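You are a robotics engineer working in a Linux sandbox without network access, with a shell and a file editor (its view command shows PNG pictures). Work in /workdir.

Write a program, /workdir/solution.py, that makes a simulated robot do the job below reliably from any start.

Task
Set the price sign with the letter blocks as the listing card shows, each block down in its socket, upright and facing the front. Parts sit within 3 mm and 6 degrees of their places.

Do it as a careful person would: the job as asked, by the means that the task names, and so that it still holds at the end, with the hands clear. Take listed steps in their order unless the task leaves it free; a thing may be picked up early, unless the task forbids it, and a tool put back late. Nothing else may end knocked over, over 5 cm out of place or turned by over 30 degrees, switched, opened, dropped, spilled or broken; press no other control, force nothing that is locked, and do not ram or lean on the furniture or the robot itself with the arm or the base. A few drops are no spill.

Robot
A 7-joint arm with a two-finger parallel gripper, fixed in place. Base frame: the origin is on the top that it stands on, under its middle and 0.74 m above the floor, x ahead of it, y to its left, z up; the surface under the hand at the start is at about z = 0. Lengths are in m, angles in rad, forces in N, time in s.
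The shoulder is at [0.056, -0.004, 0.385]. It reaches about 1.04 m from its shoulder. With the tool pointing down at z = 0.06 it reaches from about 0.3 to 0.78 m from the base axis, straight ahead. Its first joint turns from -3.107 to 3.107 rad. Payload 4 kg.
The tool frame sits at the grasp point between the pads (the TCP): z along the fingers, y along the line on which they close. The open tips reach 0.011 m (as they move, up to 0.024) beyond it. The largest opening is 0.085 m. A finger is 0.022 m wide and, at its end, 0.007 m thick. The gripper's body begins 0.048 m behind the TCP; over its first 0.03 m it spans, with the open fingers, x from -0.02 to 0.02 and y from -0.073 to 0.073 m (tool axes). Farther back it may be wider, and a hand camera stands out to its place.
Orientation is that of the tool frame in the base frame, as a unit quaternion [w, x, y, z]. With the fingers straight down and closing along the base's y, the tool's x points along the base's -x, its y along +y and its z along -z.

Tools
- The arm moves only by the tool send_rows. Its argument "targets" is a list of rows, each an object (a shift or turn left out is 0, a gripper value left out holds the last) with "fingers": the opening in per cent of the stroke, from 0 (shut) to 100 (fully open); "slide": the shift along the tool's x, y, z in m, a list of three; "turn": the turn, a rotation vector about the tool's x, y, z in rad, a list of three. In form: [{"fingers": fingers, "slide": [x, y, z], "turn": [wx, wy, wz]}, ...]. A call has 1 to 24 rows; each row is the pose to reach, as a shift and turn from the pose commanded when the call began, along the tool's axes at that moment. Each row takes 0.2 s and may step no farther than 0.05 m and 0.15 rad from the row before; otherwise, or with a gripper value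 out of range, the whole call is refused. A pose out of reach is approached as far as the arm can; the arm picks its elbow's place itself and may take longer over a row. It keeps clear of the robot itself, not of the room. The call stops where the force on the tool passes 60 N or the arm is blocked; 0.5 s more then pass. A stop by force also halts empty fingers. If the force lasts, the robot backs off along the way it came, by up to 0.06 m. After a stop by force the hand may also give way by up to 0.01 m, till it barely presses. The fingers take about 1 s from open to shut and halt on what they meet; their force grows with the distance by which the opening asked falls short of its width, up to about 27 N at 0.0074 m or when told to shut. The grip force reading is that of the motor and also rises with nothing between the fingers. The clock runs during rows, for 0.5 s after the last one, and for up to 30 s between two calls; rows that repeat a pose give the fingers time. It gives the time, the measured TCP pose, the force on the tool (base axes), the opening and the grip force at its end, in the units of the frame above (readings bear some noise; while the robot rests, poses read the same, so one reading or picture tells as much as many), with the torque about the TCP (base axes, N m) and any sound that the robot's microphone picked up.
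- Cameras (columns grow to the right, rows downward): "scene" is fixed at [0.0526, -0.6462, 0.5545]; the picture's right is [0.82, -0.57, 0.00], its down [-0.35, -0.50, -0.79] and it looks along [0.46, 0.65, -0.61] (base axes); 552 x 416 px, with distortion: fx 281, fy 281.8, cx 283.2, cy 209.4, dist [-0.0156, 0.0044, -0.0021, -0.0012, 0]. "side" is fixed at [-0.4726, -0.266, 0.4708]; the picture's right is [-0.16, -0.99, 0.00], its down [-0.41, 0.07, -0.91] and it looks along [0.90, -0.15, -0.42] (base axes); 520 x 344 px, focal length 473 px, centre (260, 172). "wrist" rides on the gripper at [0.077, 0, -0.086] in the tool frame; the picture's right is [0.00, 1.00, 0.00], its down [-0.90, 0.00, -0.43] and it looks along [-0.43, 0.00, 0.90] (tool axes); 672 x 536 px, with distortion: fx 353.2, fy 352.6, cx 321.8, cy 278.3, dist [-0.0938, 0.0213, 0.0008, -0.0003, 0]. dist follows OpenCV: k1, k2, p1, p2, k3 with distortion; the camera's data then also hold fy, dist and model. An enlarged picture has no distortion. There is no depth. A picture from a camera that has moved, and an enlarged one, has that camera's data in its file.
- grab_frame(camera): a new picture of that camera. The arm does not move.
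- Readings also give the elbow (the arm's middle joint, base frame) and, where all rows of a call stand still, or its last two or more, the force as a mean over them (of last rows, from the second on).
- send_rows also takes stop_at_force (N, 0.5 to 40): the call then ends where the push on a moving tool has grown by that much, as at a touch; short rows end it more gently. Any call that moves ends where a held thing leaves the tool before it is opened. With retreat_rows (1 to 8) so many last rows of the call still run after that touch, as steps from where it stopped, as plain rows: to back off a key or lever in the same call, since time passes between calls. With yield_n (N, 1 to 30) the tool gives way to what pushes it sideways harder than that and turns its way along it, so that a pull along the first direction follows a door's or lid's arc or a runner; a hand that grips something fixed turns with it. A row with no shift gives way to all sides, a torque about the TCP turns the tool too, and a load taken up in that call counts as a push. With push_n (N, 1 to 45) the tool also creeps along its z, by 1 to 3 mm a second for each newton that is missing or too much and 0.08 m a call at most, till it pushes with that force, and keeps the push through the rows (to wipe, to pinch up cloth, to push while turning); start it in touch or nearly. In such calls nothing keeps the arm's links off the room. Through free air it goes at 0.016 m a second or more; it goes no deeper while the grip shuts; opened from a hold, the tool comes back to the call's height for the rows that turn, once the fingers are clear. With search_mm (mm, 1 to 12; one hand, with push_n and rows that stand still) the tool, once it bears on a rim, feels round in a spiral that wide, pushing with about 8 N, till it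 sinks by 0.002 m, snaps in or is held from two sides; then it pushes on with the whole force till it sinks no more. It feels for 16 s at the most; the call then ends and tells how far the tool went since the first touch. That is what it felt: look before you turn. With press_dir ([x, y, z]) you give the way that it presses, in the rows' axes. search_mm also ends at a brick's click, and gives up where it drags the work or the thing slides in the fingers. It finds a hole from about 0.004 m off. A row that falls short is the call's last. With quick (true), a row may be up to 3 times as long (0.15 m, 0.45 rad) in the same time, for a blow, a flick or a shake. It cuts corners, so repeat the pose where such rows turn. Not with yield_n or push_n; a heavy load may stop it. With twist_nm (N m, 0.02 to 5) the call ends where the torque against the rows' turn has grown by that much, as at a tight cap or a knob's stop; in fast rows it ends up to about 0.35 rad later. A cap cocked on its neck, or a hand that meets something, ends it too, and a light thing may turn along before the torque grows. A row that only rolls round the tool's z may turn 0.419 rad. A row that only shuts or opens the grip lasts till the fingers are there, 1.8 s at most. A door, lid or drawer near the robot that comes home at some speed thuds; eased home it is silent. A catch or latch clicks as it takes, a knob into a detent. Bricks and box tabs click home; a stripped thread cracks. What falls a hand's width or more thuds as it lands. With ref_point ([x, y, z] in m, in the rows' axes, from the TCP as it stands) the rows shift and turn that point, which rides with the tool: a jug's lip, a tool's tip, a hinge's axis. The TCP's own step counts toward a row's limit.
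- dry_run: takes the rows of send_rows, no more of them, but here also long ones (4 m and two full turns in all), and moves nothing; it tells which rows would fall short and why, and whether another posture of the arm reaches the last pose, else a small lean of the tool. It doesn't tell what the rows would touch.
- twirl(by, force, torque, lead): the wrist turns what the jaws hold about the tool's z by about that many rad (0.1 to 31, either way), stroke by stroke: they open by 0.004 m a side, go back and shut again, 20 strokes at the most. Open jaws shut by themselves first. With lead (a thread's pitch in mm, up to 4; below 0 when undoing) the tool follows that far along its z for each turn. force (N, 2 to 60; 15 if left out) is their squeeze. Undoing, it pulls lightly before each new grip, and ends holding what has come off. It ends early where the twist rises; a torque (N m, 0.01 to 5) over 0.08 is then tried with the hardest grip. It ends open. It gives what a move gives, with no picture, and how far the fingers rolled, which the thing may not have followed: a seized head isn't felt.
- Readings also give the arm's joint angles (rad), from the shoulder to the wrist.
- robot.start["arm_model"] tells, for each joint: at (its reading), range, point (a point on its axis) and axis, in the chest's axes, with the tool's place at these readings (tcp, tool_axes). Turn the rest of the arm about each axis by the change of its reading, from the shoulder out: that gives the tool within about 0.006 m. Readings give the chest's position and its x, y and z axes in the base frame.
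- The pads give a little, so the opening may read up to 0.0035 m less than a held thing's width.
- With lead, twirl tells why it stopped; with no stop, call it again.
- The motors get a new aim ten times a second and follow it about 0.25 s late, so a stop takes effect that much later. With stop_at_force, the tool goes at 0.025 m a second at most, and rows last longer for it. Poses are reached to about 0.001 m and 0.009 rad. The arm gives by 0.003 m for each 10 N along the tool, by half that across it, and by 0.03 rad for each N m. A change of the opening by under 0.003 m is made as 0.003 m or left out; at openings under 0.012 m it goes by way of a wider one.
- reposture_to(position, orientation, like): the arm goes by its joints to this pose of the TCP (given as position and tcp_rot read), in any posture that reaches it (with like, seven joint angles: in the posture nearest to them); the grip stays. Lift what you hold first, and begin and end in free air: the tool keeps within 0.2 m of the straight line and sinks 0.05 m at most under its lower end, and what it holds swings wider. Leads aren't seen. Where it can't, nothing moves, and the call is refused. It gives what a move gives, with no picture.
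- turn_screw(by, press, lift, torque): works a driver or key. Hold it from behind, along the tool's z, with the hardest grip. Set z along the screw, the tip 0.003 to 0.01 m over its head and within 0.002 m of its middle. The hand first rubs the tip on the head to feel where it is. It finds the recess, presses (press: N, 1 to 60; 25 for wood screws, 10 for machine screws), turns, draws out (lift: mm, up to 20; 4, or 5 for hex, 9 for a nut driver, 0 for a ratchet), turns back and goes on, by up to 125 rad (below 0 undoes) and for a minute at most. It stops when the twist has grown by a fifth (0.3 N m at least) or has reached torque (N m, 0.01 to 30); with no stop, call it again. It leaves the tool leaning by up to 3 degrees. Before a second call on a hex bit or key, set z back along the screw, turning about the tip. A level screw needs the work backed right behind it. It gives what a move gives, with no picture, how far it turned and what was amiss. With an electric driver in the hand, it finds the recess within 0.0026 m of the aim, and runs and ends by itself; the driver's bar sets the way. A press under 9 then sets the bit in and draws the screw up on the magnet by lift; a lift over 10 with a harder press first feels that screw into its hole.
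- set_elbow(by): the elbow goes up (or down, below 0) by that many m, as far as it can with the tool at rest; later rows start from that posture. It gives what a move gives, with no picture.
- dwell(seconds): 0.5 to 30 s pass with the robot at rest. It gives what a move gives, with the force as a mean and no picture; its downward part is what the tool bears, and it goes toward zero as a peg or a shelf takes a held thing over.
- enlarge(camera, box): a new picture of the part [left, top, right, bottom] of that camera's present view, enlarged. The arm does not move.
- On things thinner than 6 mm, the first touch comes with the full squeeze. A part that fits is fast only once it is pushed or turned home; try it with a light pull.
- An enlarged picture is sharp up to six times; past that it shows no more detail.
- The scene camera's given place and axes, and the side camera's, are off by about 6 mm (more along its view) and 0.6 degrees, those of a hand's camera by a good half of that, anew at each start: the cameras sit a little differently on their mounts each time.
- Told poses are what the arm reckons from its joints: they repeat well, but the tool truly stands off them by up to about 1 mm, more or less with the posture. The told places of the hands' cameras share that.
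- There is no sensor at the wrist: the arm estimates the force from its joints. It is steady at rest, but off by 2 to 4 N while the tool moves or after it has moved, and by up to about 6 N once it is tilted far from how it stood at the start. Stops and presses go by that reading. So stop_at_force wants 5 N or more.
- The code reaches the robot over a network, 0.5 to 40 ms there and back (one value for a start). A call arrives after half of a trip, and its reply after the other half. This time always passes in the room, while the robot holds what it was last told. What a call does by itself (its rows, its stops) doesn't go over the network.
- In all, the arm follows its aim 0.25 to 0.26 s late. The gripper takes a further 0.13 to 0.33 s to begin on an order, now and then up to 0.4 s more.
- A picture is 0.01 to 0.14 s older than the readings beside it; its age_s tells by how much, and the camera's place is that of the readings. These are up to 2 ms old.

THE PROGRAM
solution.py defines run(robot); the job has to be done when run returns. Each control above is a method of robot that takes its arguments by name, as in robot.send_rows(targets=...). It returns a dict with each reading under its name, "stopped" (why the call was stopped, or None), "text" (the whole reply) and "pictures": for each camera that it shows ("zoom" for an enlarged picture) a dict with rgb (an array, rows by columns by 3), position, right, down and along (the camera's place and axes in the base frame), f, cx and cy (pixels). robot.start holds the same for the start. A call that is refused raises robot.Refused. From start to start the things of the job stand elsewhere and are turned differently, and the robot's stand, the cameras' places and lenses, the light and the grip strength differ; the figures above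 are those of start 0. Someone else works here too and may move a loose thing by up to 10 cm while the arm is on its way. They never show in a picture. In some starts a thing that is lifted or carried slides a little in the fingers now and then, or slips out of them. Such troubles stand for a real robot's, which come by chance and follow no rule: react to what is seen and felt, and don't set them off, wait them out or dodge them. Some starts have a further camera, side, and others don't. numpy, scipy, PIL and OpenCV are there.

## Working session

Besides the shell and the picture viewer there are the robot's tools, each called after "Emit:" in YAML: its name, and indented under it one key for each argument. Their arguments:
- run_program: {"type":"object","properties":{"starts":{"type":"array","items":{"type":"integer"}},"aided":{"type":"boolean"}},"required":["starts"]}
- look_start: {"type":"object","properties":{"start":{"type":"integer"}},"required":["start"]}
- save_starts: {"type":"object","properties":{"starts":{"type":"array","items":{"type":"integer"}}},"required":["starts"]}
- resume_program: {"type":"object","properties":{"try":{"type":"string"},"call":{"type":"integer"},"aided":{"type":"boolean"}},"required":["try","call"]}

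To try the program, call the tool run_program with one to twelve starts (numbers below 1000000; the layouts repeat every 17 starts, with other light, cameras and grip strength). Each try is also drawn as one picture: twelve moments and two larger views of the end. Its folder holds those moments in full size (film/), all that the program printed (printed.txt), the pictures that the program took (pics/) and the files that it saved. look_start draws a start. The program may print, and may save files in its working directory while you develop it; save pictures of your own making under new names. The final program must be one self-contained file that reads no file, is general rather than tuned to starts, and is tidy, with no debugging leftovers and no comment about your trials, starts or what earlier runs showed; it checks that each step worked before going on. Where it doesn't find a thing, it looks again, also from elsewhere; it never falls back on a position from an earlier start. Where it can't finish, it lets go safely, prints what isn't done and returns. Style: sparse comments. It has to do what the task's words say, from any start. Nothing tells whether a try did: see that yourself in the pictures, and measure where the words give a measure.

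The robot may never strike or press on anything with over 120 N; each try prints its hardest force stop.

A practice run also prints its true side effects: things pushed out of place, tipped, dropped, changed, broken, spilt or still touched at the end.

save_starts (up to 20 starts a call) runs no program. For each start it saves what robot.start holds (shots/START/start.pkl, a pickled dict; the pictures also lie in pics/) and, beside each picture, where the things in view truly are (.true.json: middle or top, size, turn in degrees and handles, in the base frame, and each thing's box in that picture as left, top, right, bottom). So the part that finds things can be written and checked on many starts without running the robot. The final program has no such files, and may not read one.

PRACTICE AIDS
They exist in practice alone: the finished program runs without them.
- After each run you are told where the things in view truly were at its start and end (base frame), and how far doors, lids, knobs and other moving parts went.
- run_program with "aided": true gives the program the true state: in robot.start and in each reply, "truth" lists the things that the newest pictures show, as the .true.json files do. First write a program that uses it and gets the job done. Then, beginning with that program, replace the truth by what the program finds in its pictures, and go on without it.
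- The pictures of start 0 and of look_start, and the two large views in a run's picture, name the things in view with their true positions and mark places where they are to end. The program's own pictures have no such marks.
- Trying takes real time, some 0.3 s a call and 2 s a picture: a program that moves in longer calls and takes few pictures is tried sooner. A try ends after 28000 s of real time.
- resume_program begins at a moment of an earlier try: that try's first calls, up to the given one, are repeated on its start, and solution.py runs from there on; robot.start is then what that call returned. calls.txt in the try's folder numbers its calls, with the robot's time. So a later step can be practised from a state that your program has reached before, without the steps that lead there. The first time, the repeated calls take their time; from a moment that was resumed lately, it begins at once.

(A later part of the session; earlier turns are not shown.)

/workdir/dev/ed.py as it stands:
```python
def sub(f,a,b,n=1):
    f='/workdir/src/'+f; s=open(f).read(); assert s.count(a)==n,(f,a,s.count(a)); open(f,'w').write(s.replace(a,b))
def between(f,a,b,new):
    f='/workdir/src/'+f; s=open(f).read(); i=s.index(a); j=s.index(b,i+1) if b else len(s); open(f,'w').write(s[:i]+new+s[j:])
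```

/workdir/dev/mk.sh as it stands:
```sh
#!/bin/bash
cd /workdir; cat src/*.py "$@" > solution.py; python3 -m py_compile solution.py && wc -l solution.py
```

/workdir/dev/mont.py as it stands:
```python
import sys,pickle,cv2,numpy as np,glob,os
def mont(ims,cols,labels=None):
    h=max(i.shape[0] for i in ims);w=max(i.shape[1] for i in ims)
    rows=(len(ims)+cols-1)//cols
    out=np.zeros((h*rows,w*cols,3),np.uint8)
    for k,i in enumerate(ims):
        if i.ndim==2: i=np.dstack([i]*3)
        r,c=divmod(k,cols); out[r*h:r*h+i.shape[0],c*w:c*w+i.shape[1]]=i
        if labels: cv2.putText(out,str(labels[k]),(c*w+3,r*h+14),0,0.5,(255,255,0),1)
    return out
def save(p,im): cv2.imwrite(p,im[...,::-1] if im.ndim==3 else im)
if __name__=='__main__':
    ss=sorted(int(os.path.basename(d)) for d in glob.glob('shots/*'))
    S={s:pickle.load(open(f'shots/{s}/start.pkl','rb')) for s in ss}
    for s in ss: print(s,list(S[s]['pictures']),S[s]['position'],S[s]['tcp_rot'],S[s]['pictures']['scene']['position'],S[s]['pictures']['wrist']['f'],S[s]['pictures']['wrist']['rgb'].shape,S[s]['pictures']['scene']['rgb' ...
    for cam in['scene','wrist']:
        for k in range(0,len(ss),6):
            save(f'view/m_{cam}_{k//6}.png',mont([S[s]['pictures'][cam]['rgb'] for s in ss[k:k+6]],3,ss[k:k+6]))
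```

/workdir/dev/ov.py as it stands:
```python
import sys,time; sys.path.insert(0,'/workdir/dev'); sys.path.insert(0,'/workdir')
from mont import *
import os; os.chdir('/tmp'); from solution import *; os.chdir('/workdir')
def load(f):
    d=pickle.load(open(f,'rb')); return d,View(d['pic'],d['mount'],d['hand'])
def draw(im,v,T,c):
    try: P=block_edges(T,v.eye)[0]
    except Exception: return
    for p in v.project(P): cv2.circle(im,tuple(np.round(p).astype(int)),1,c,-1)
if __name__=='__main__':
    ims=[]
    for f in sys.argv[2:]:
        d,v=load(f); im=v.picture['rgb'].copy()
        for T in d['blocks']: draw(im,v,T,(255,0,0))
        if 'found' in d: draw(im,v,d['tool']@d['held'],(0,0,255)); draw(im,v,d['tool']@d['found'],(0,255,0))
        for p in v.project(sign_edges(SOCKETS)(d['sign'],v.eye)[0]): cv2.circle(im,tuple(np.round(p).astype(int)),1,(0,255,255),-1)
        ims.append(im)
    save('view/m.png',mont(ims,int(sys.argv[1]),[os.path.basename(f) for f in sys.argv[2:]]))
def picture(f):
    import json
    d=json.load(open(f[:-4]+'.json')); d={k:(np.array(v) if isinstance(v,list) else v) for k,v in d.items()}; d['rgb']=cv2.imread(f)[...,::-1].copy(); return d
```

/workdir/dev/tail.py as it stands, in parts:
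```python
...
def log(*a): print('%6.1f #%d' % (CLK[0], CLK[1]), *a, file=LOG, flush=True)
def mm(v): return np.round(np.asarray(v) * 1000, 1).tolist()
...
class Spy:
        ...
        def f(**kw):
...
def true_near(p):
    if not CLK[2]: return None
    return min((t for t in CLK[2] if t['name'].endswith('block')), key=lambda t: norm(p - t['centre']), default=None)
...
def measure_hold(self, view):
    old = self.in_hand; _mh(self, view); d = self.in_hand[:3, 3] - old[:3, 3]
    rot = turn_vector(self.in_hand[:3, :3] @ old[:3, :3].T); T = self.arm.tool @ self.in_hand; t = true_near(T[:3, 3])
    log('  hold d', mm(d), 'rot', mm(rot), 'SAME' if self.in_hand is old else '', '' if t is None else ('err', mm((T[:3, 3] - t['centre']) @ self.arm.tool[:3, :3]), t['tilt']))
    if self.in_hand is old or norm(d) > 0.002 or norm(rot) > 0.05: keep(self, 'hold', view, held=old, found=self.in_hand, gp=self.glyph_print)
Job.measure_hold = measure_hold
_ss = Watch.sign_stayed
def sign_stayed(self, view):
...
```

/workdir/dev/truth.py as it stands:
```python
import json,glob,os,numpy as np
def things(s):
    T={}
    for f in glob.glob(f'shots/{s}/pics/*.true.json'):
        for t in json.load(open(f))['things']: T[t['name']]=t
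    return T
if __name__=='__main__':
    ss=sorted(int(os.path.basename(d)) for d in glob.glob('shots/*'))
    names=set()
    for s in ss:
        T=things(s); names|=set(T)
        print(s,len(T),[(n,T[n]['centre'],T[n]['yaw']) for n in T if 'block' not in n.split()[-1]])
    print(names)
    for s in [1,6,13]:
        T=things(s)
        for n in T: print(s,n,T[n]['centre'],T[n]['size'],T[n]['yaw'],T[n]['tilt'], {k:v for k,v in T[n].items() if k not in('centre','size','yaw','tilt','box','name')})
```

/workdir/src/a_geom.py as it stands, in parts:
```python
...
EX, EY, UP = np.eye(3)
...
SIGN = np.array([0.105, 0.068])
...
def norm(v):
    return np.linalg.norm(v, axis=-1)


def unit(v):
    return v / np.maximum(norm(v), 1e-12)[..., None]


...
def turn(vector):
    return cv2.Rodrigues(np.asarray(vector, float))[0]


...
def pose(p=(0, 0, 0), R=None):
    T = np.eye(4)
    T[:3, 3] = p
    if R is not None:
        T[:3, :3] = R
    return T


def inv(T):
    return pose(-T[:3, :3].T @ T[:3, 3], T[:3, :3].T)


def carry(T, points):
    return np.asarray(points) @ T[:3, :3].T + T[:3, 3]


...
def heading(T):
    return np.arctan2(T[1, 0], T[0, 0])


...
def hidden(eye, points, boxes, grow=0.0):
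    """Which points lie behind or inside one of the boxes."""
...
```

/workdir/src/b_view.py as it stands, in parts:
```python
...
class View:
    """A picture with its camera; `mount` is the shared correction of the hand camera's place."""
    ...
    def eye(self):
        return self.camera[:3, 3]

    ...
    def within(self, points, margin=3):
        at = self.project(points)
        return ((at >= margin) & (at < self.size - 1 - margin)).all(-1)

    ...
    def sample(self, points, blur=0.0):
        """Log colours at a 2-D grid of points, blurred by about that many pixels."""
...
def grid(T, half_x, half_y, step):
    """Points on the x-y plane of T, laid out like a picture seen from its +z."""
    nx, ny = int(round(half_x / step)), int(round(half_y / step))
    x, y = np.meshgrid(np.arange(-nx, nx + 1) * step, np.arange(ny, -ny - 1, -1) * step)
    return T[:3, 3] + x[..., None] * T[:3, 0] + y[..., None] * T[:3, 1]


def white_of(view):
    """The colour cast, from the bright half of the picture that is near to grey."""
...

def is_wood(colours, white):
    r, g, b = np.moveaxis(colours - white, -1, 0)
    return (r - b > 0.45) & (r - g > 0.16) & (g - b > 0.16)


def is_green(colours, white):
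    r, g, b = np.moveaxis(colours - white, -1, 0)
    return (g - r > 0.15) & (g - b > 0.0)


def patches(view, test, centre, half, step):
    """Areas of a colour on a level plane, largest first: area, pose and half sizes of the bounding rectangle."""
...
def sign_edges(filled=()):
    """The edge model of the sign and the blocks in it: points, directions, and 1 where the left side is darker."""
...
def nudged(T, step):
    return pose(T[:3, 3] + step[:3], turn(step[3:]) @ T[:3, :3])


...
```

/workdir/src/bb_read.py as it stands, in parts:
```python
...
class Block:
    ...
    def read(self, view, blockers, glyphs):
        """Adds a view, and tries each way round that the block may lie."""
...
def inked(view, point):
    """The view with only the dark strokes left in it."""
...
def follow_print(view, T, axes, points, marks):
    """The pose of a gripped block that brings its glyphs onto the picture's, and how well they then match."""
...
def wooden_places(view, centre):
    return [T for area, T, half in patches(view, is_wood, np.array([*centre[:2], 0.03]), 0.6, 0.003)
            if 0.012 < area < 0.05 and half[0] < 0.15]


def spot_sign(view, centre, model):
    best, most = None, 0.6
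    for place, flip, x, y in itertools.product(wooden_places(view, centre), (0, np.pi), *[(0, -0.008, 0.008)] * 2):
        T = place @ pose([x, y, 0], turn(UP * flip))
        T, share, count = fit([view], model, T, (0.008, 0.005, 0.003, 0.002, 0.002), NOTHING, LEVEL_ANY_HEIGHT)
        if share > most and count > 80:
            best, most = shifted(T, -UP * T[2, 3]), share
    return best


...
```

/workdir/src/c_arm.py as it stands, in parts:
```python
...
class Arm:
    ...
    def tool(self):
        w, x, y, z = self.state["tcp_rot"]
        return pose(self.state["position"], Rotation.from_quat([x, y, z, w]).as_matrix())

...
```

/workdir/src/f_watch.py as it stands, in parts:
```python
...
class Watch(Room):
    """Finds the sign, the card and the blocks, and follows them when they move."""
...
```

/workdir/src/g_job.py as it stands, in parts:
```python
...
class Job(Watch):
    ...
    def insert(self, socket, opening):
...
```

View /workdir/view/m.png

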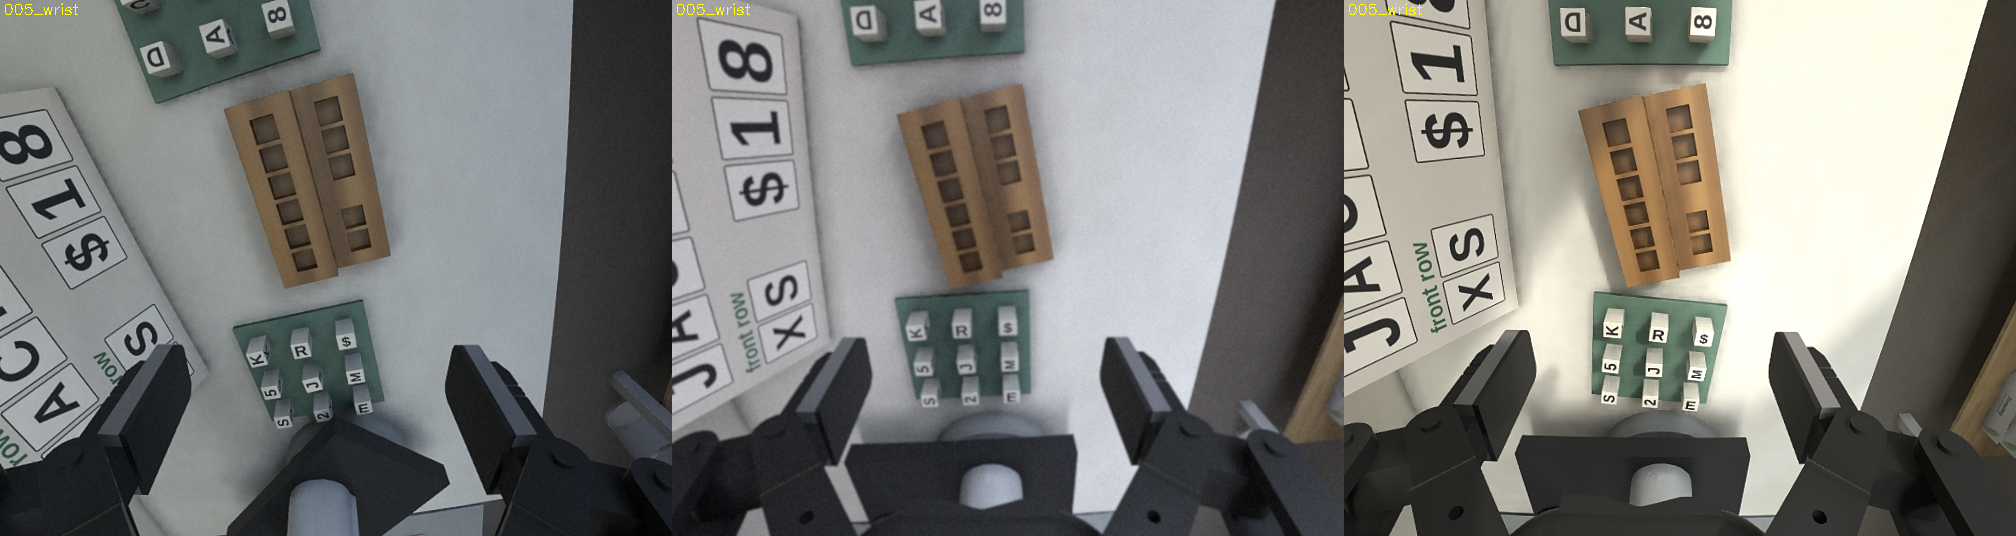

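```bash
cd /workdir && cat > dev/t_col.py <<'EOF'
import sys; sys.path.insert(0,'/workdir/dev')
from ov import *
from truth import things
import glob,json
np.set_printoptions(precision=2,suppress=True,linewidth=200)
def st(v,P):
    ok=v.within(P)&~hidden(v.eye,P.reshape(-1,3),v.hand).reshape(P.shape[:2])
    if ok.mean()<.2: return '   -   '
    c=(v.sample(P,0.5)-white_of(v))[ok]; r,g,b=c.T
    return 'rb %s rg %s gb %s L %.0f'%(np.percentile(r-b,[10,50]),np.percentile(r-g,[10,50]),np.percentile(g-b,[10,50]),np.exp(np.median(g))-12)
for s in (0,3,1):
    p=picture(f'runs/009_start{s}/pics/005_wrist.png'); v=View(p)
    t=things(s)['price sign base']; P=grid(pose(np.array(t['centre'])+UP*.011,turn(UP*np.radians(t['yaw']))),.09,.055,.003)
    print(s,st(v,P))
for d in sorted(glob.glob('shots/*'),key=lambda x:int(x.split('/')[1])):
    s=int(d.split('/')[1]); S=pickle.load(open(d+'/start.pkl','rb')); t=things(s).get('price sign base')
    P=grid(pose(np.array(t['centre'])+UP*.011,turn(UP*np.radians(t['yaw']))),.09,.055,.003)
    print(s,' | '.join(st(View(S['pictures'][c]),P) for c in ('scene','wrist')))
EOF
python3 dev/t_col.py
```

```text
0 rb [0.3 0.4] rg [0.15 0.18] gb [0.15 0.21] L 75
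3 rb [0.3  0.41] rg [0.16 0.19] gb [0.15 0.22] L 77
1 rb [0.4  0.52] rg [0.2  0.24] gb [0.2  0.28] L 108
0 rb [0.44 0.51] rg [0.2  0.22] gb [0.24 0.29] L 73 | rb [0.29 0.38] rg [0.14 0.17] gb [0.14 0.2 ] L 80
1 rb [0.58 0.64] rg [0.23 0.27] gb [0.34 0.37] L 113 | rb [0.34 0.5 ] rg [0.18 0.23] gb [0.16 0.27] L 97
3 rb [0.48 0.53] rg [0.21 0.24] gb [0.26 0.3 ] L 73 | rb [0.43 0.51] rg [0.2  0.23] gb [0.22 0.28] L 76
4 rb [0.48 0.56] rg [0.22 0.25] gb [0.26 0.31] L 53 | rb [0.25 0.37] rg [0.13 0.19] gb [0.11 0.19] L 70
5 rb [0.49 0.55] rg [0.21 0.24] gb [0.27 0.32] L 60 | rb [0.4  0.48] rg [0.19 0.22] gb [0.21 0.26] L 78
6 rb [0.48 0.55] rg [0.21 0.24] gb [0.27 0.31] L 108 | rb [0.24 0.34] rg [0.13 0.16] gb [0.1  0.17] L 120
7 rb [0.47 0.53] rg [0.2  0.23] gb [0.26 0.3 ] L 73 | rb [0.3 0.4] rg [0.16 0.19] gb [0.14 0.21] L 109
8 rb [0.55 0.64] rg [0.23 0.28] gb [0.32 0.37] L 87 | rb [0.47 0.54] rg [0.21 0.23] gb [0.25 0.32] L 136
9 rb [0.53 0.57] rg [0.22 0.25] gb [0.3  0.33] L 83 | rb [0.35 0.42] rg [0.18 0.2 ] gb [0.16 0.23] L 94
11 rb [0.46 0.52] rg [0.21 0.24] gb [0.25 0.29] L 68 | rb [0.33 0.39] rg [0.16 0.18] gb [0.16 0.21] L 120
12 rb [0.49 0.55] rg [0.22 0.24] gb [0.27 0.31] L 81 | rb [0.42 0.49] rg [0.2  0.22] gb [0.22 0.27] L 97
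13 rb [0.46 0.5 ] rg [0.2  0.22] gb [0.25 0.28] L 69 | rb [0.22 0.33] rg [0.13 0.17] gb [0.1  0.16] L 95
14 rb [0.5  0.54] rg [0.22 0.24] gb [0.27 0.31] L 85 | rb [0.54 0.59] rg [0.23 0.26] gb [0.3  0.33] L 97
15 rb [0.48 0.54] rg [0.21 0.24] gb [0.27 0.31] L 63 | rb [0.3 0.4] rg [0.16 0.19] gb [0.14 0.21] L 90
16 rb [0.55 0.65] rg [0.24 0.29] gb [0.3  0.37] L 93 | rb [0.41 0.54] rg [0.21 0.24] gb [0.2 0.3] L 86
17 rb [0.4  0.48] rg [0.19 0.21] gb [0.21 0.27] L 98 | rb [0.49 0.57] rg [0.22 0.24] gb [0.26 0.33] L 93
18 rb [0.51 0.55] rg [0.22 0.24] gb [0.28 0.31] L 59 | rb [0.33 0.42] rg [0.17 0.2 ] gb [0.15 0.22] L 86
19 rb [0.5  0.56] rg [0.22 0.25] gb [0.27 0.32] L 75 | rb [0.54 0.59] rg [0.23 0.26] gb [0.29 0.33] L 81
27 rb [0.47 0.52] rg [0.21 0.23] gb [0.26 0.3 ] L 70 | rb [0.4  0.48] rg [0.19 0.21] gb [0.21 0.27] L 81
34 rb [0.4  0.47] rg [0.19 0.21] gb [0.21 0.26] L 84 | rb [0.48 0.54] rg [0.22 0.24] gb [0.26 0.3 ] L 86
36 rb [0.57 0.64] rg [0.24 0.28] gb [0.32 0.37] L 77 | rb [0.47 0.56] rg [0.21 0.25] gb [0.24 0.31] L 86
44 rb [0.48 0.55] rg [0.21 0.25] gb [0.26 0.3 ] L 86 | rb [0.48 0.54] rg [0.22 0.24] gb [0.25 0.3 ] L 72
51 rb [0.33 0.42] rg [0.16 0.2 ] gb [0.16 0.22] L 83 |    -   
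104 rb [0.48 0.54] rg [0.21 0.23] gb [0.26 0.31] L 49 | rb [0.3  0.39] rg [0.15 0.18] gb [0.14 0.21] L 63
112 rb [-0.04  0.5 ] rg [-0.    0.21] gb [-0.03  0.28] L 68 | rb [0.49 0.56] rg [0.21 0.24] gb [0.26 0.32] L 77
```

```bash
cd /workdir && PYTHONPATH=dev python3 - <<'EOF'
from ed import *
sub('src/b_view.py','''def is_wood(colours, white):
    r, g, b = np.moveaxis(colours - white, -1, 0)
    return (r - b > 0.45) & (r - g > 0.16) & (g - b > 0.16)
''','''def is_wood(colours, white, least):
    r, g, b = np.moveaxis(colours - white, -1, 0)
    return (r - b > least) & (r - g > least / 3) & (g - b > least / 3)
''')
sub('src/bb_read.py','''    return [T for area, T, half in patches(view, is_wood, np.array([*centre[:2], 0.03]), 0.6, 0.003)
            if 0.012 < area < 0.05 and half[0] < 0.15]
''','''    """Level patches of wood colour that have about the sign's size, the likeliest first."""
    found = [(norm(half - SIGN), T) for least in (0.15, 0.22, 0.32, 0.42)
             for area, T, half in patches(view, functools.partial(is_wood, least=least),
                                          np.array([*centre[:2], 0.03]), 0.6, 0.003)
             if 0.012 < area < 0.05 and half[0] < 0.15]
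    places = []
    for _, T in sorted(found, key=lambda f: f[0]):
        if all(norm((T - other)[:3, 3]) > 0.03 for other in places):
            places.append(T)
    return places
''')
sub('src/bb_read.py','best, most = None, 0.6\n','best, most = None, 0.7\n')
EOF
dev/mk.sh dev/tail.py; cat > dev/t_col.py <<'EOF'
import sys; sys.path.insert(0,'/workdir/dev')
from ov import *
from truth import things
import glob,json
np.set_printoptions(precision=2,suppress=True,linewidth=200)
def rep(v,s,fine):
    t=things(s)['price sign base']; c=np.array(t['centre'])
    out=[(np.round((T[:2,3]-c[:2])*1e3),round((np.degrees(heading(T))-t['yaw']+90)%180-90)) for T in wooden_places(v,c)]
    if fine:
        T=spot_sign(v,c,sign_edges()); out.append(None if T is None else (np.round((T[:2,3]-c[:2])*1e3),round((np.degrees(heading(T))-t['yaw']),1)))
    g=[(round(a,3),np.round(h*1e3)) for a,T,h in patches(v,is_green,c*[1,1,0]+UP*.008,.6,.003) if a>.003]
    # green stats
    P=grid(pose(c*[1,1,0]+UP*.008),.4,.4,.003); col=v.sample(P,.5)-white_of(v); r,gg,b=np.moveaxis(col,-1,0); m=(gg-r>0.06)&(gg-b>0)&v.within(P)
    m=cv2.erode(m.astype(np.uint8),np.ones((5,5)))>0
    return str(out)+' G '+str(g)+(' gr %s gb %s'%(np.percentile((gg-r)[m],[10,50]),np.percentile((gg-b)[m],[10,50])) if m.any() else '')
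for s in (0,3,1):
    print(s,rep(View(picture(f'runs/009_start{s}/pics/005_wrist.png')),s,1).replace('array',''))
for d in sorted(glob.glob('shots/*'),key=lambda x:int(x.split('/')[1])):
    s=int(d.split('/')[1]); S=pickle.load(open(d+'/start.pkl','rb'))
    print(s,' | '.join(rep(View(S['pictures'][c]),s,0) for c in ('scene','wrist')).replace('array',''))
EOF
python3 dev/t_col.py
```

```text
1688 solution.py
0 [None] G [(0.019, ([97., 95.])), (0.01, ([96., 47.]))] gr [0.18 0.2 ] gb [0.05 0.06]
3 [None] G [(0.018, ([93., 90.])), (0.005, ([90., 27.]))] gr [0.18 0.2 ] gb [0.04 0.05]
1 [(([-1.,  7.]), -1), (([2., 5.]), np.float64(-0.7))] G [(0.02, ([93., 92.])), (0.006, ([92., 28.]))] gr [0.17 0.2 ] gb [0.05 0.08]
0 [(([-2., -6.]), 1)] G [(0.021, ([94., 93.])), (0.018, ([95., 95.]))] gr [0.18 0.2 ] gb [0.04 0.06] | [] G [(0.021, ([98., 96.])), (0.01, ([93., 60.]))] gr [0.18 0.2 ] gb [0.03 0.06]
1 [(([10.,  0.]), 0)] G [(0.013, ([92., 90.])), (0.004, ([89., 72.]))] gr [0.14 0.18] gb [0.06 0.07] | [(([ 3., -3.]), -1)] G [(0.02, ([92., 92.]))] gr [0.18 0.19] gb [0.04 0.05]
3 [(([ 6., -6.]), 0)] G [(0.017, ([92., 92.])), (0.008, ([90., 90.]))] gr [0.17 0.2 ] gb [0.03 0.05] | [(([ 6., -5.]), 0)] G [(0.012, ([92., 90.])), (0.004, ([91., 15.]))] gr [0.17 0.19] gb [0.05 0.06]
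4 [(([ 6., -5.]), 0)] G [(0.013, ([92., 89.])), (0.007, ([92., 88.]))] gr [0.14 0.18] gb [0.04 0.05] | [] G [(0.021, ([94., 93.]))] gr [0.19 0.2 ] gb [0.05 0.06]
5 [(([-4.,  1.]), -1)] G [(0.016, ([93., 92.])), (0.008, ([92., 90.]))] gr [0.16 0.19] gb [0.03 0.05] | [(([ 0., 15.]), -6)] G [(0.015, ([93., 93.]))] gr [0.18 0.19] gb [0.07 0.08]
6 [(([-5., -9.]), 0)] G [(0.014, ([92., 91.])), (0.008, ([92., 89.]))] gr [0.15 0.19] gb [0.03 0.04] | [] G [(0.016, ([93., 92.])), (0.013, ([93., 39.]))] gr [0.18 0.19] gb [0.03 0.05]
7 [(([11., -7.]), 0)] G [(0.016, ([91., 91.])), (0.014, ([92., 88.]))] gr [0.15 0.19] gb [0.03 0.05] | [] G [(0.014, ([95., 94.])), (0.004, ([95., 14.]))] gr [0.17 0.18] gb [0.03 0.05]
8 [(([-8., -8.]), 0)] G [(0.013, ([92., 90.])), (0.006, ([89., 88.]))] gr [0.15 0.18] gb [0.05 0.07] | [(([15., 33.]), -3)] G [(0.012, ([94., 73.]))] gr [0.18 0.19] gb [0.02 0.04]
9 [(([-4.,  5.]), 0)] G [(0.014, ([92., 92.])), (0.006, ([89., 87.]))] gr [0.15 0.18] gb [0.05 0.08] | [] G [(0.019, ([94., 94.]))] gr [0.18 0.19] gb [0.03 0.05]
11 [(([ 3., -8.]), 0)] G [(0.017, ([93., 92.])), (0.009, ([92., 92.]))] gr [0.16 0.2 ] gb [0.02 0.03] | [] G [(0.015, ([91., 75.])), (0.003, ([78., 18.]))] gr [0.18 0.2 ] gb [0.01 0.03]
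12 [(([1., 7.]), 0)] G [(0.014, ([93., 92.])), (0.007, ([91., 90.]))] gr [0.16 0.19] gb [0.04 0.05] | [(([ 9., 29.]), 1)] G [(0.007, ([94., 71.]))] gr [0.19 0.2 ] gb [0.03 0.04]
13 [(([-2., 11.]), 1)] G [(0.014, ([93., 88.])), (0.013, ([94., 93.]))] gr [0.16 0.2 ] gb [0.02 0.03] | [] G [(0.016, ([94., 92.]))] gr [0.18 0.19] gb [0.02 0.04]
14 [(([14., 12.]), 0)] G [(0.016, ([94., 94.])), (0.004, ([83., 72.]))] gr [0.16 0.19] gb [0.04 0.06] | [(([15.,  8.]), 1)] G [(0.005, ([99., 23.])), (0.004, ([54., 34.]))] gr [0.17 0.19] gb [0.06 0.07]
15 [(([-6., 33.]), 0)] G [(0.015, ([96., 93.])), (0.014, ([96., 93.]))] gr [0.16 0.19] gb [0.04 0.06] | [] G [(0.022, ([95., 94.]))] gr [0.19 0.19] gb [0.05 0.06]
16 [(([-17.,  10.]), 0)] G [(0.012, ([91., 90.]))] gr [0.14 0.16] gb [0.04 0.07] | [(([8., 7.]), 0)] G [(0.008, ([92., 44.])), (0.003, ([92., 12.]))] gr [0.18 0.19] gb [0.05 0.07]
17 [(([1., 5.]), 1)] G [(0.021, ([93., 90.])), (0.02, ([92., 91.]))] gr [0.17 0.19] gb [0.04 0.06] | [(([ 6., -3.]), 1)] G [(0.019, ([93., 92.])), (0.013, ([93., 92.]))] gr [0.17 0.18] gb [0.07 0.1 ]
18 [(([4., 9.]), 0)] G [(0.014, ([92., 92.])), (0.006, ([92., 92.]))] gr [0.16 0.19] gb [0.03 0.06] | [] G [(0.018, ([93., 92.]))] gr [0.19 0.2 ] gb [0.02 0.03]
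19 [(([ 1., -4.]), 0)] G [(0.014, ([93., 93.])), (0.008, ([92., 90.]))] gr [0.15 0.19] gb [0.04 0.06] | [(([-2., -3.]), -1)] G [(0.007, ([93., 71.])), (0.005, ([54., 46.]))] gr [0.17 0.18] gb [0.06 0.1 ]
27 [(([ 4., 17.]), 1)] G [(0.016, ([97., 90.])), (0.008, ([92., 92.]))] gr [0.15 0.19] gb [0.03 0.06] | [(([7., 0.]), 0)] G [(0.017, ([93., 92.])), (0.003, ([93., 14.]))] gr [0.17 0.18] gb [0.05 0.07]
34 [(([-6., 16.]), -1)] G [(0.024, ([91., 91.])), (0.015, ([96., 91.]))] gr [0.17 0.19] gb [0.04 0.05] | [(([ 9., -2.]), -1)] G [(0.022, ([94., 93.])), (0.013, ([92., 92.]))] gr [0.18 0.19] gb [0.06 0.07]
36 [(([ 4., -5.]), 0)] G [(0.014, ([91., 91.])), (0.007, ([91., 90.]))] gr [0.17 0.18] gb [0.06 0.08] | [(([3., 0.]), 1)] G [(0.015, ([91., 91.]))] gr [0.17 0.18] gb [0.07 0.08]
44 [(([-3., -6.]), -2)] G [(0.016, ([94., 92.])), (0.006, ([90., 86.]))] gr [0.14 0.19] gb [0.02 0.04] | [(([ 3., -4.]), 0)] G [(0.012, ([92., 92.]))] gr [0.17 0.18] gb [0.05 0.07]
51 [] G [(0.025, ([93., 93.])), (0.021, ([91., 91.]))] gr [0.18 0.2 ] gb [0.03 0.04] | [] G [(0.007, ([94., 48.]))] gr [0.2  0.21] gb [0.04 0.05]
104 [(([8., 0.]), 1)] G [(0.017, ([95., 94.])), (0.01, ([95., 93.]))] gr [0.18 0.2 ] gb [0.03 0.06] | [] G [(0.015, ([95., 94.]))] gr [0.2 0.2] gb [0.06 0.08]
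112 [(([-1., 10.]), 2)] G [(0.013, ([91., 91.])), (0.01, ([93., 91.]))] gr [0.15 0.18] gb [0.05 0.07] | [(([-1., -1.]), 0)] G [(0.02, ([93., 92.])), (0.003, ([80., 15.]))] gr [0.18 0.2 ] gb [0.05 0.07]Traceback (most recent call last):
  File "<stdin>", line 2, in <module>
  File "/workdir/dev/ed.py", line 2, in sub
    f='/workdir/src/'+f; s=open(f).read(); assert s.count(a)==n,(f,a,s.count(a)); open(f,'w').write(s.replace(a,b))
                           ~~~~^^^
FileNotFoundError: [Errno 2] No such file or directory: '/workdir/src/src/b_view.py'
```

```bash
cd /workdir && cat dev/ed.py; PYTHONPATH=dev python3 - <<'EOF'
from ed import *
sub('b_view.py','''def is_wood(colours, white):
    r, g, b = np.moveaxis(colours - white, -1, 0)
    return (r - b > 0.45) & (r - g > 0.16) & (g - b > 0.16)
''','''def is_wood(colours, white, least):
    r, g, b = np.moveaxis(colours - white, -1, 0)
    return (r - b > least) & (r - g > least / 3) & (g - b > least / 3)
''')
sub('b_view.py','(g - r > 0.15) & (g - b > 0.0)','(g - r > 0.12) & (g - b > -0.04)')
sub('bb_read.py','''    return [T for area, T, half in patches(view, is_wood, np.array([*centre[:2], 0.03]), 0.6, 0.003)
            if 0.012 < area < 0.05 and half[0] < 0.15]
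''','''    """Level patches of wood colour that have about the sign's size, the likeliest first."""
    found = [(norm(half - SIGN), T) for least in (0.15, 0.22, 0.32, 0.42)
             for area, T, half in patches(view, functools.partial(is_wood, least=least),
                                          np.array([*centre[:2], 0.03]), 0.6, 0.003)
             if 0.012 < area < 0.05 and half[0] < 0.15]
    places = []
    for _, T in sorted(found, key=lambda f: f[0]):
        if all(norm((T - other)[:3, 3]) > 0.03 for other in places):
            places.append(T)
    return places
''')
sub('bb_read.py','best, most = None, 0.6\n','best, most = None, 0.7\n')
EOF
dev/mk.sh dev/tail.py; python3 dev/t_col.py | sed 's/gr \[[^]]*\] gb \[[^]]*\]//g'
```

```text
def sub(f,a,b,n=1):
    f='/workdir/src/'+f; s=open(f).read(); assert s.count(a)==n,(f,a,s.count(a)); open(f,'w').write(s.replace(a,b))
def between(f,a,b,new):
    f='/workdir/src/'+f; s=open(f).read(); i=s.index(a); j=s.index(b,i+1) if b else len(s); open(f,'w').write(s[:i]+new+s[j:])
1696 solution.py
0 [(([4., 4.]), 0), (([ 5., -1.]), np.float64(-0.4))] G [(0.024, ([98., 96.])), (0.011, ([96., 47.]))] 
3 [(([-6.,  8.]), 0), (([-358., -522.]), 11), (([-4.,  6.]), np.float64(0.4))] G [(0.021, ([93., 90.])), (0.005, ([90., 27.]))] 
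1 [(([-1.,  6.]), -1), (([2., 5.]), np.float64(-0.7))] G [(0.024, ([94., 93.])), (0.007, ([93., 30.]))] 
0 [(([-4., -6.]), -1)] G [(0.025, ([96., 96.])), (0.025, ([95., 95.]))]  | [(([ 3., -4.]), 0)] G [(0.022, ([98., 96.])), (0.011, ([96., 60.]))] 
1 [(([11.,  0.]), 0)] G [(0.018, ([94., 93.])), (0.009, ([91., 90.]))]  | [(([ 3., -4.]), -1)] G [(0.022, ([93., 92.]))] 
3 [(([ 5., -6.]), 0)] G [(0.019, ([94., 93.])), (0.012, ([93., 92.]))]  | [(([ 6., -5.]), 1)] G [(0.014, ([92., 92.])), (0.004, ([92., 15.]))] 
4 [(([ 5., -4.]), -2)] G [(0.017, ([93., 92.])), (0.013, ([94., 92.]))]  | [(([12.,  2.]), 0)] G [(0.023, ([94., 94.]))] 
5 [(([-3.,  0.]), -1)] G [(0.018, ([94., 94.])), (0.011, ([93., 93.]))]  | [(([2., 6.]), -1)] G [(0.016, ([94., 93.]))] 
6 [(([-5., -9.]), 0)] G [(0.022, ([93., 92.])), (0.019, ([93., 93.]))]  | [(([0., 0.]), 0)] G [(0.021, ([93., 93.])), (0.014, ([93., 39.]))] 
7 [(([10., -7.]), 0)] G [(0.029, ([93., 93.])), (0.023, ([92., 92.]))]  | [(([-5.,  5.]), 0)] G [(0.016, ([96., 95.])), (0.004, ([95., 15.]))] 
8 [(([-8., -8.]), 0)] G [(0.017, ([93., 93.])), (0.012, ([91., 90.]))]  | [(([16., 32.]), 0)] G [(0.018, ([94., 93.]))] 
9 [(([-4.,  5.]), 0)] G [(0.019, ([94., 92.])), (0.013, ([93., 92.]))]  | [(([ 1., -5.]), 0)] G [(0.02, ([95., 95.]))] 
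11 [(([ 3., -7.]), 0), (([  45., -450.]), 6)] G [(0.021, ([95., 94.])), (0.02, ([96., 94.]))]  | [(([-3.,  9.]), 0)] G [(0.02, ([90., 78.])), (0.005, ([80., 50.]))] 
12 [(([1., 7.]), 0)] G [(0.017, ([94., 94.])), (0.01, ([93., 93.]))]  | [(([11., 32.]), 0)] G [(0.008, ([94., 78.]))] 
13 [(([-2., 11.]), 1)] G [(0.02, ([97., 96.])), (0.02, ([96., 95.]))]  | [(([-2.,  5.]), 0)] G [(0.022, ([95., 94.]))] 
14 [(([14., 12.]), 0)] G [(0.026, ([96., 96.])), (0.013, ([95., 88.]))]  | [(([15.,  8.]), 1)] G [(0.005, ([100.,  27.])), (0.004, ([54., 34.]))] 
15 [(([-6., 33.]), 0)] G [(0.018, ([98., 95.])), (0.018, ([99., 94.]))]  | [(([2., 3.]), 0), (([ 7., 35.]), 0)] G [(0.023, ([95., 95.]))] 
16 [(([-16.,  11.]), 0)] G [(0.016, ([93., 92.])), (0.005, ([88., 87.]))]  | [(([7., 8.]), 0)] G [(0.009, ([93., 45.])), (0.004, ([92., 12.]))] 
17 [(([-1.,  3.]), 0)] G [(0.026, ([95., 93.])), (0.026, ([93., 93.]))]  | [(([ 5., -3.]), 0), (([-209., -346.]), 87)] G [(0.022, ([93., 92.])), (0.018, ([95., 93.]))] 
18 [(([4., 9.]), 0)] G [(0.016, ([94., 94.])), (0.009, ([94., 92.]))]  | [(([-7.,  2.]), 0)] G [(0.018, ([94., 93.]))] 
19 [(([ 1., -5.]), 1)] G [(0.019, ([95., 94.])), (0.011, ([93., 93.]))]  | [(([-2., -6.]), -1), (([  33., -481.]), -89)] G [(0.01, ([94., 76.])), (0.006, ([54., 46.]))] 
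27 [(([ 5., 16.]), 1)] G [(0.019, ([98., 93.])), (0.011, ([94., 94.]))]  | [(([7., 0.]), 1)] G [(0.018, ([94., 93.])), (0.004, ([93., 15.]))] 
34 [(([-4., 13.]), -1)] G [(0.028, ([93., 93.])), (0.02, ([98., 93.]))]  | [(([ 9., -2.]), 0)] G [(0.023, ([94., 94.])), (0.018, ([93., 93.]))] 
36 [(([ 5., -5.]), 1)] G [(0.016, ([93., 93.])), (0.008, ([94., 92.]))]  | [(([2., 0.]), 0)] G [(0.017, ([93., 92.]))] 
44 [(([-3., -6.]), -1), (([  51., -525.]), 88)] G [(0.02, ([96., 96.])), (0.011, ([94., 93.]))]  | [(([ 3., -4.]), 0), (([ 136., -471.]), 88)] G [(0.014, ([94., 93.]))] 
51 [(([-0., -3.]), 2)] G [(0.027, ([94., 94.])), (0.025, ([94., 93.]))]  | [] G [(0.007, ([95., 48.]))] 
104 [(([ 6., -0.]), 1)] G [(0.02, ([97., 95.])), (0.013, ([96., 95.]))]  | [(([3., 8.]), 1)] G [(0.018, ([95., 95.]))] 
112 [(([-1., 10.]), 1)] G [(0.017, ([95., 93.])), (0.015, ([95., 94.]))]  | [(([-1., -2.]), 0)] G [(0.021, ([93., 93.])), (0.003, ([82., 16.]))] 
```

```bash
cd /workdir && PYTHONPATH=dev python3 - <<'EOF'
from ed import *
between('bb_read.py','def follow_print','# ---------------------------------------------------------------- finding things','''def follow_print(view, T, axes, points, marks):
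    """The pose of a gripped block that brings its glyphs onto the picture's, and how well they then match."""
    strokes = inked(view, T[:3, 3])

    def moved(step):
        return nudged(T, np.concatenate([axes @ step[:3], axes @ step[3:]]))

    def plain(image, blur):
        image = cv2.GaussianBlur(np.minimum(image, np.percentile(image, 90)), (0, 0), blur).ravel()
        return unit(image - image.mean())

    def seen(step, blur):
        return plain(strokes.sample(carry(moved(step), points)), blur)

    def refined(step, shift, swing):
        freedom = np.array([shift, 0.001, 0.004, 0.002, swing, 0.01])
        for blur in (2.5, 2.5, 2.5, 1.2, 1.2, 1.2):
            wanted, now = plain(marks, blur), seen(step, blur)
            J = np.stack([(seen(step + d, blur) - seen(step - d, blur)) / 0.06 for d in np.diag(freedom) * 0.03], 1)
            noise = max(0.1 * norm(wanted - now), 0.01)
            step = step + freedom * np.linalg.solve(J.T @ J + noise ** 2 * np.eye(6),
                                                    J.T @ (wanted - now) - noise ** 2 * step / freedom)
        return step, now @ wanted

    rough = plain(marks, 2.5)
    step = max((np.array([0, 0, z, 0, pitch, 0]) for z in np.arange(-12, 17) * 0.001 for pitch in (0, -0.25, 0.25)),
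               key=lambda s: seen(s, 2.5) @ rough - 0.15 * abs(s[4]))
    # One picture tells little about depth and swing, so they count only where they are plain.
    step, match = refined(step, 0.002, 0.05)
    if abs(step[4]) < 0.08:
        step, match = refined(step * [1, 1, 1, 1, 0, 1], 0.00005, 0.0001)
    return moved(step), match


''')
EOF
python3 - <<'EOF'
s=open('/workdir/dev/tail.py').read()
s=s.replace("""'' if t is None else ('err', mm((T[:3, 3] - t['centre']) @ self.arm.tool[:3, :3]), t['tilt']))""","""'' if t is None else ('err', mm((T[:3, 3] - t['centre']) @ self.arm.tool[:3, :3]), t['tilt'], 'true', mm(carry(inv(self.arm.tool), t['centre']))))""")
s=s.replace("""_ss = Watch.sign_stayed""","""_tp = take_print
JOB = [None]
def take_print(view, T):
    t = true_near(T[:3, 3]); tool = JOB[0].arm.tool
    if t is not None: log('  pre', mm(carry(inv(tool), T[:3, 3])), 'true', mm(carry(inv(tool), t['centre'])), 'up', mm(tool[2, :3]))
    return _tp(view, T)
_ji = Job.__init__
def ji(self, robot): JOB[0] = self; _ji(self, robot)
Job.__init__ = ji
_ss = Watch.sign_stayed""")
open('/workdir/dev/tail.py','w').write(s)
EOF
dev/mk.sh dev/tail.py; nproc
```

```text
1712 solution.py
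2
```

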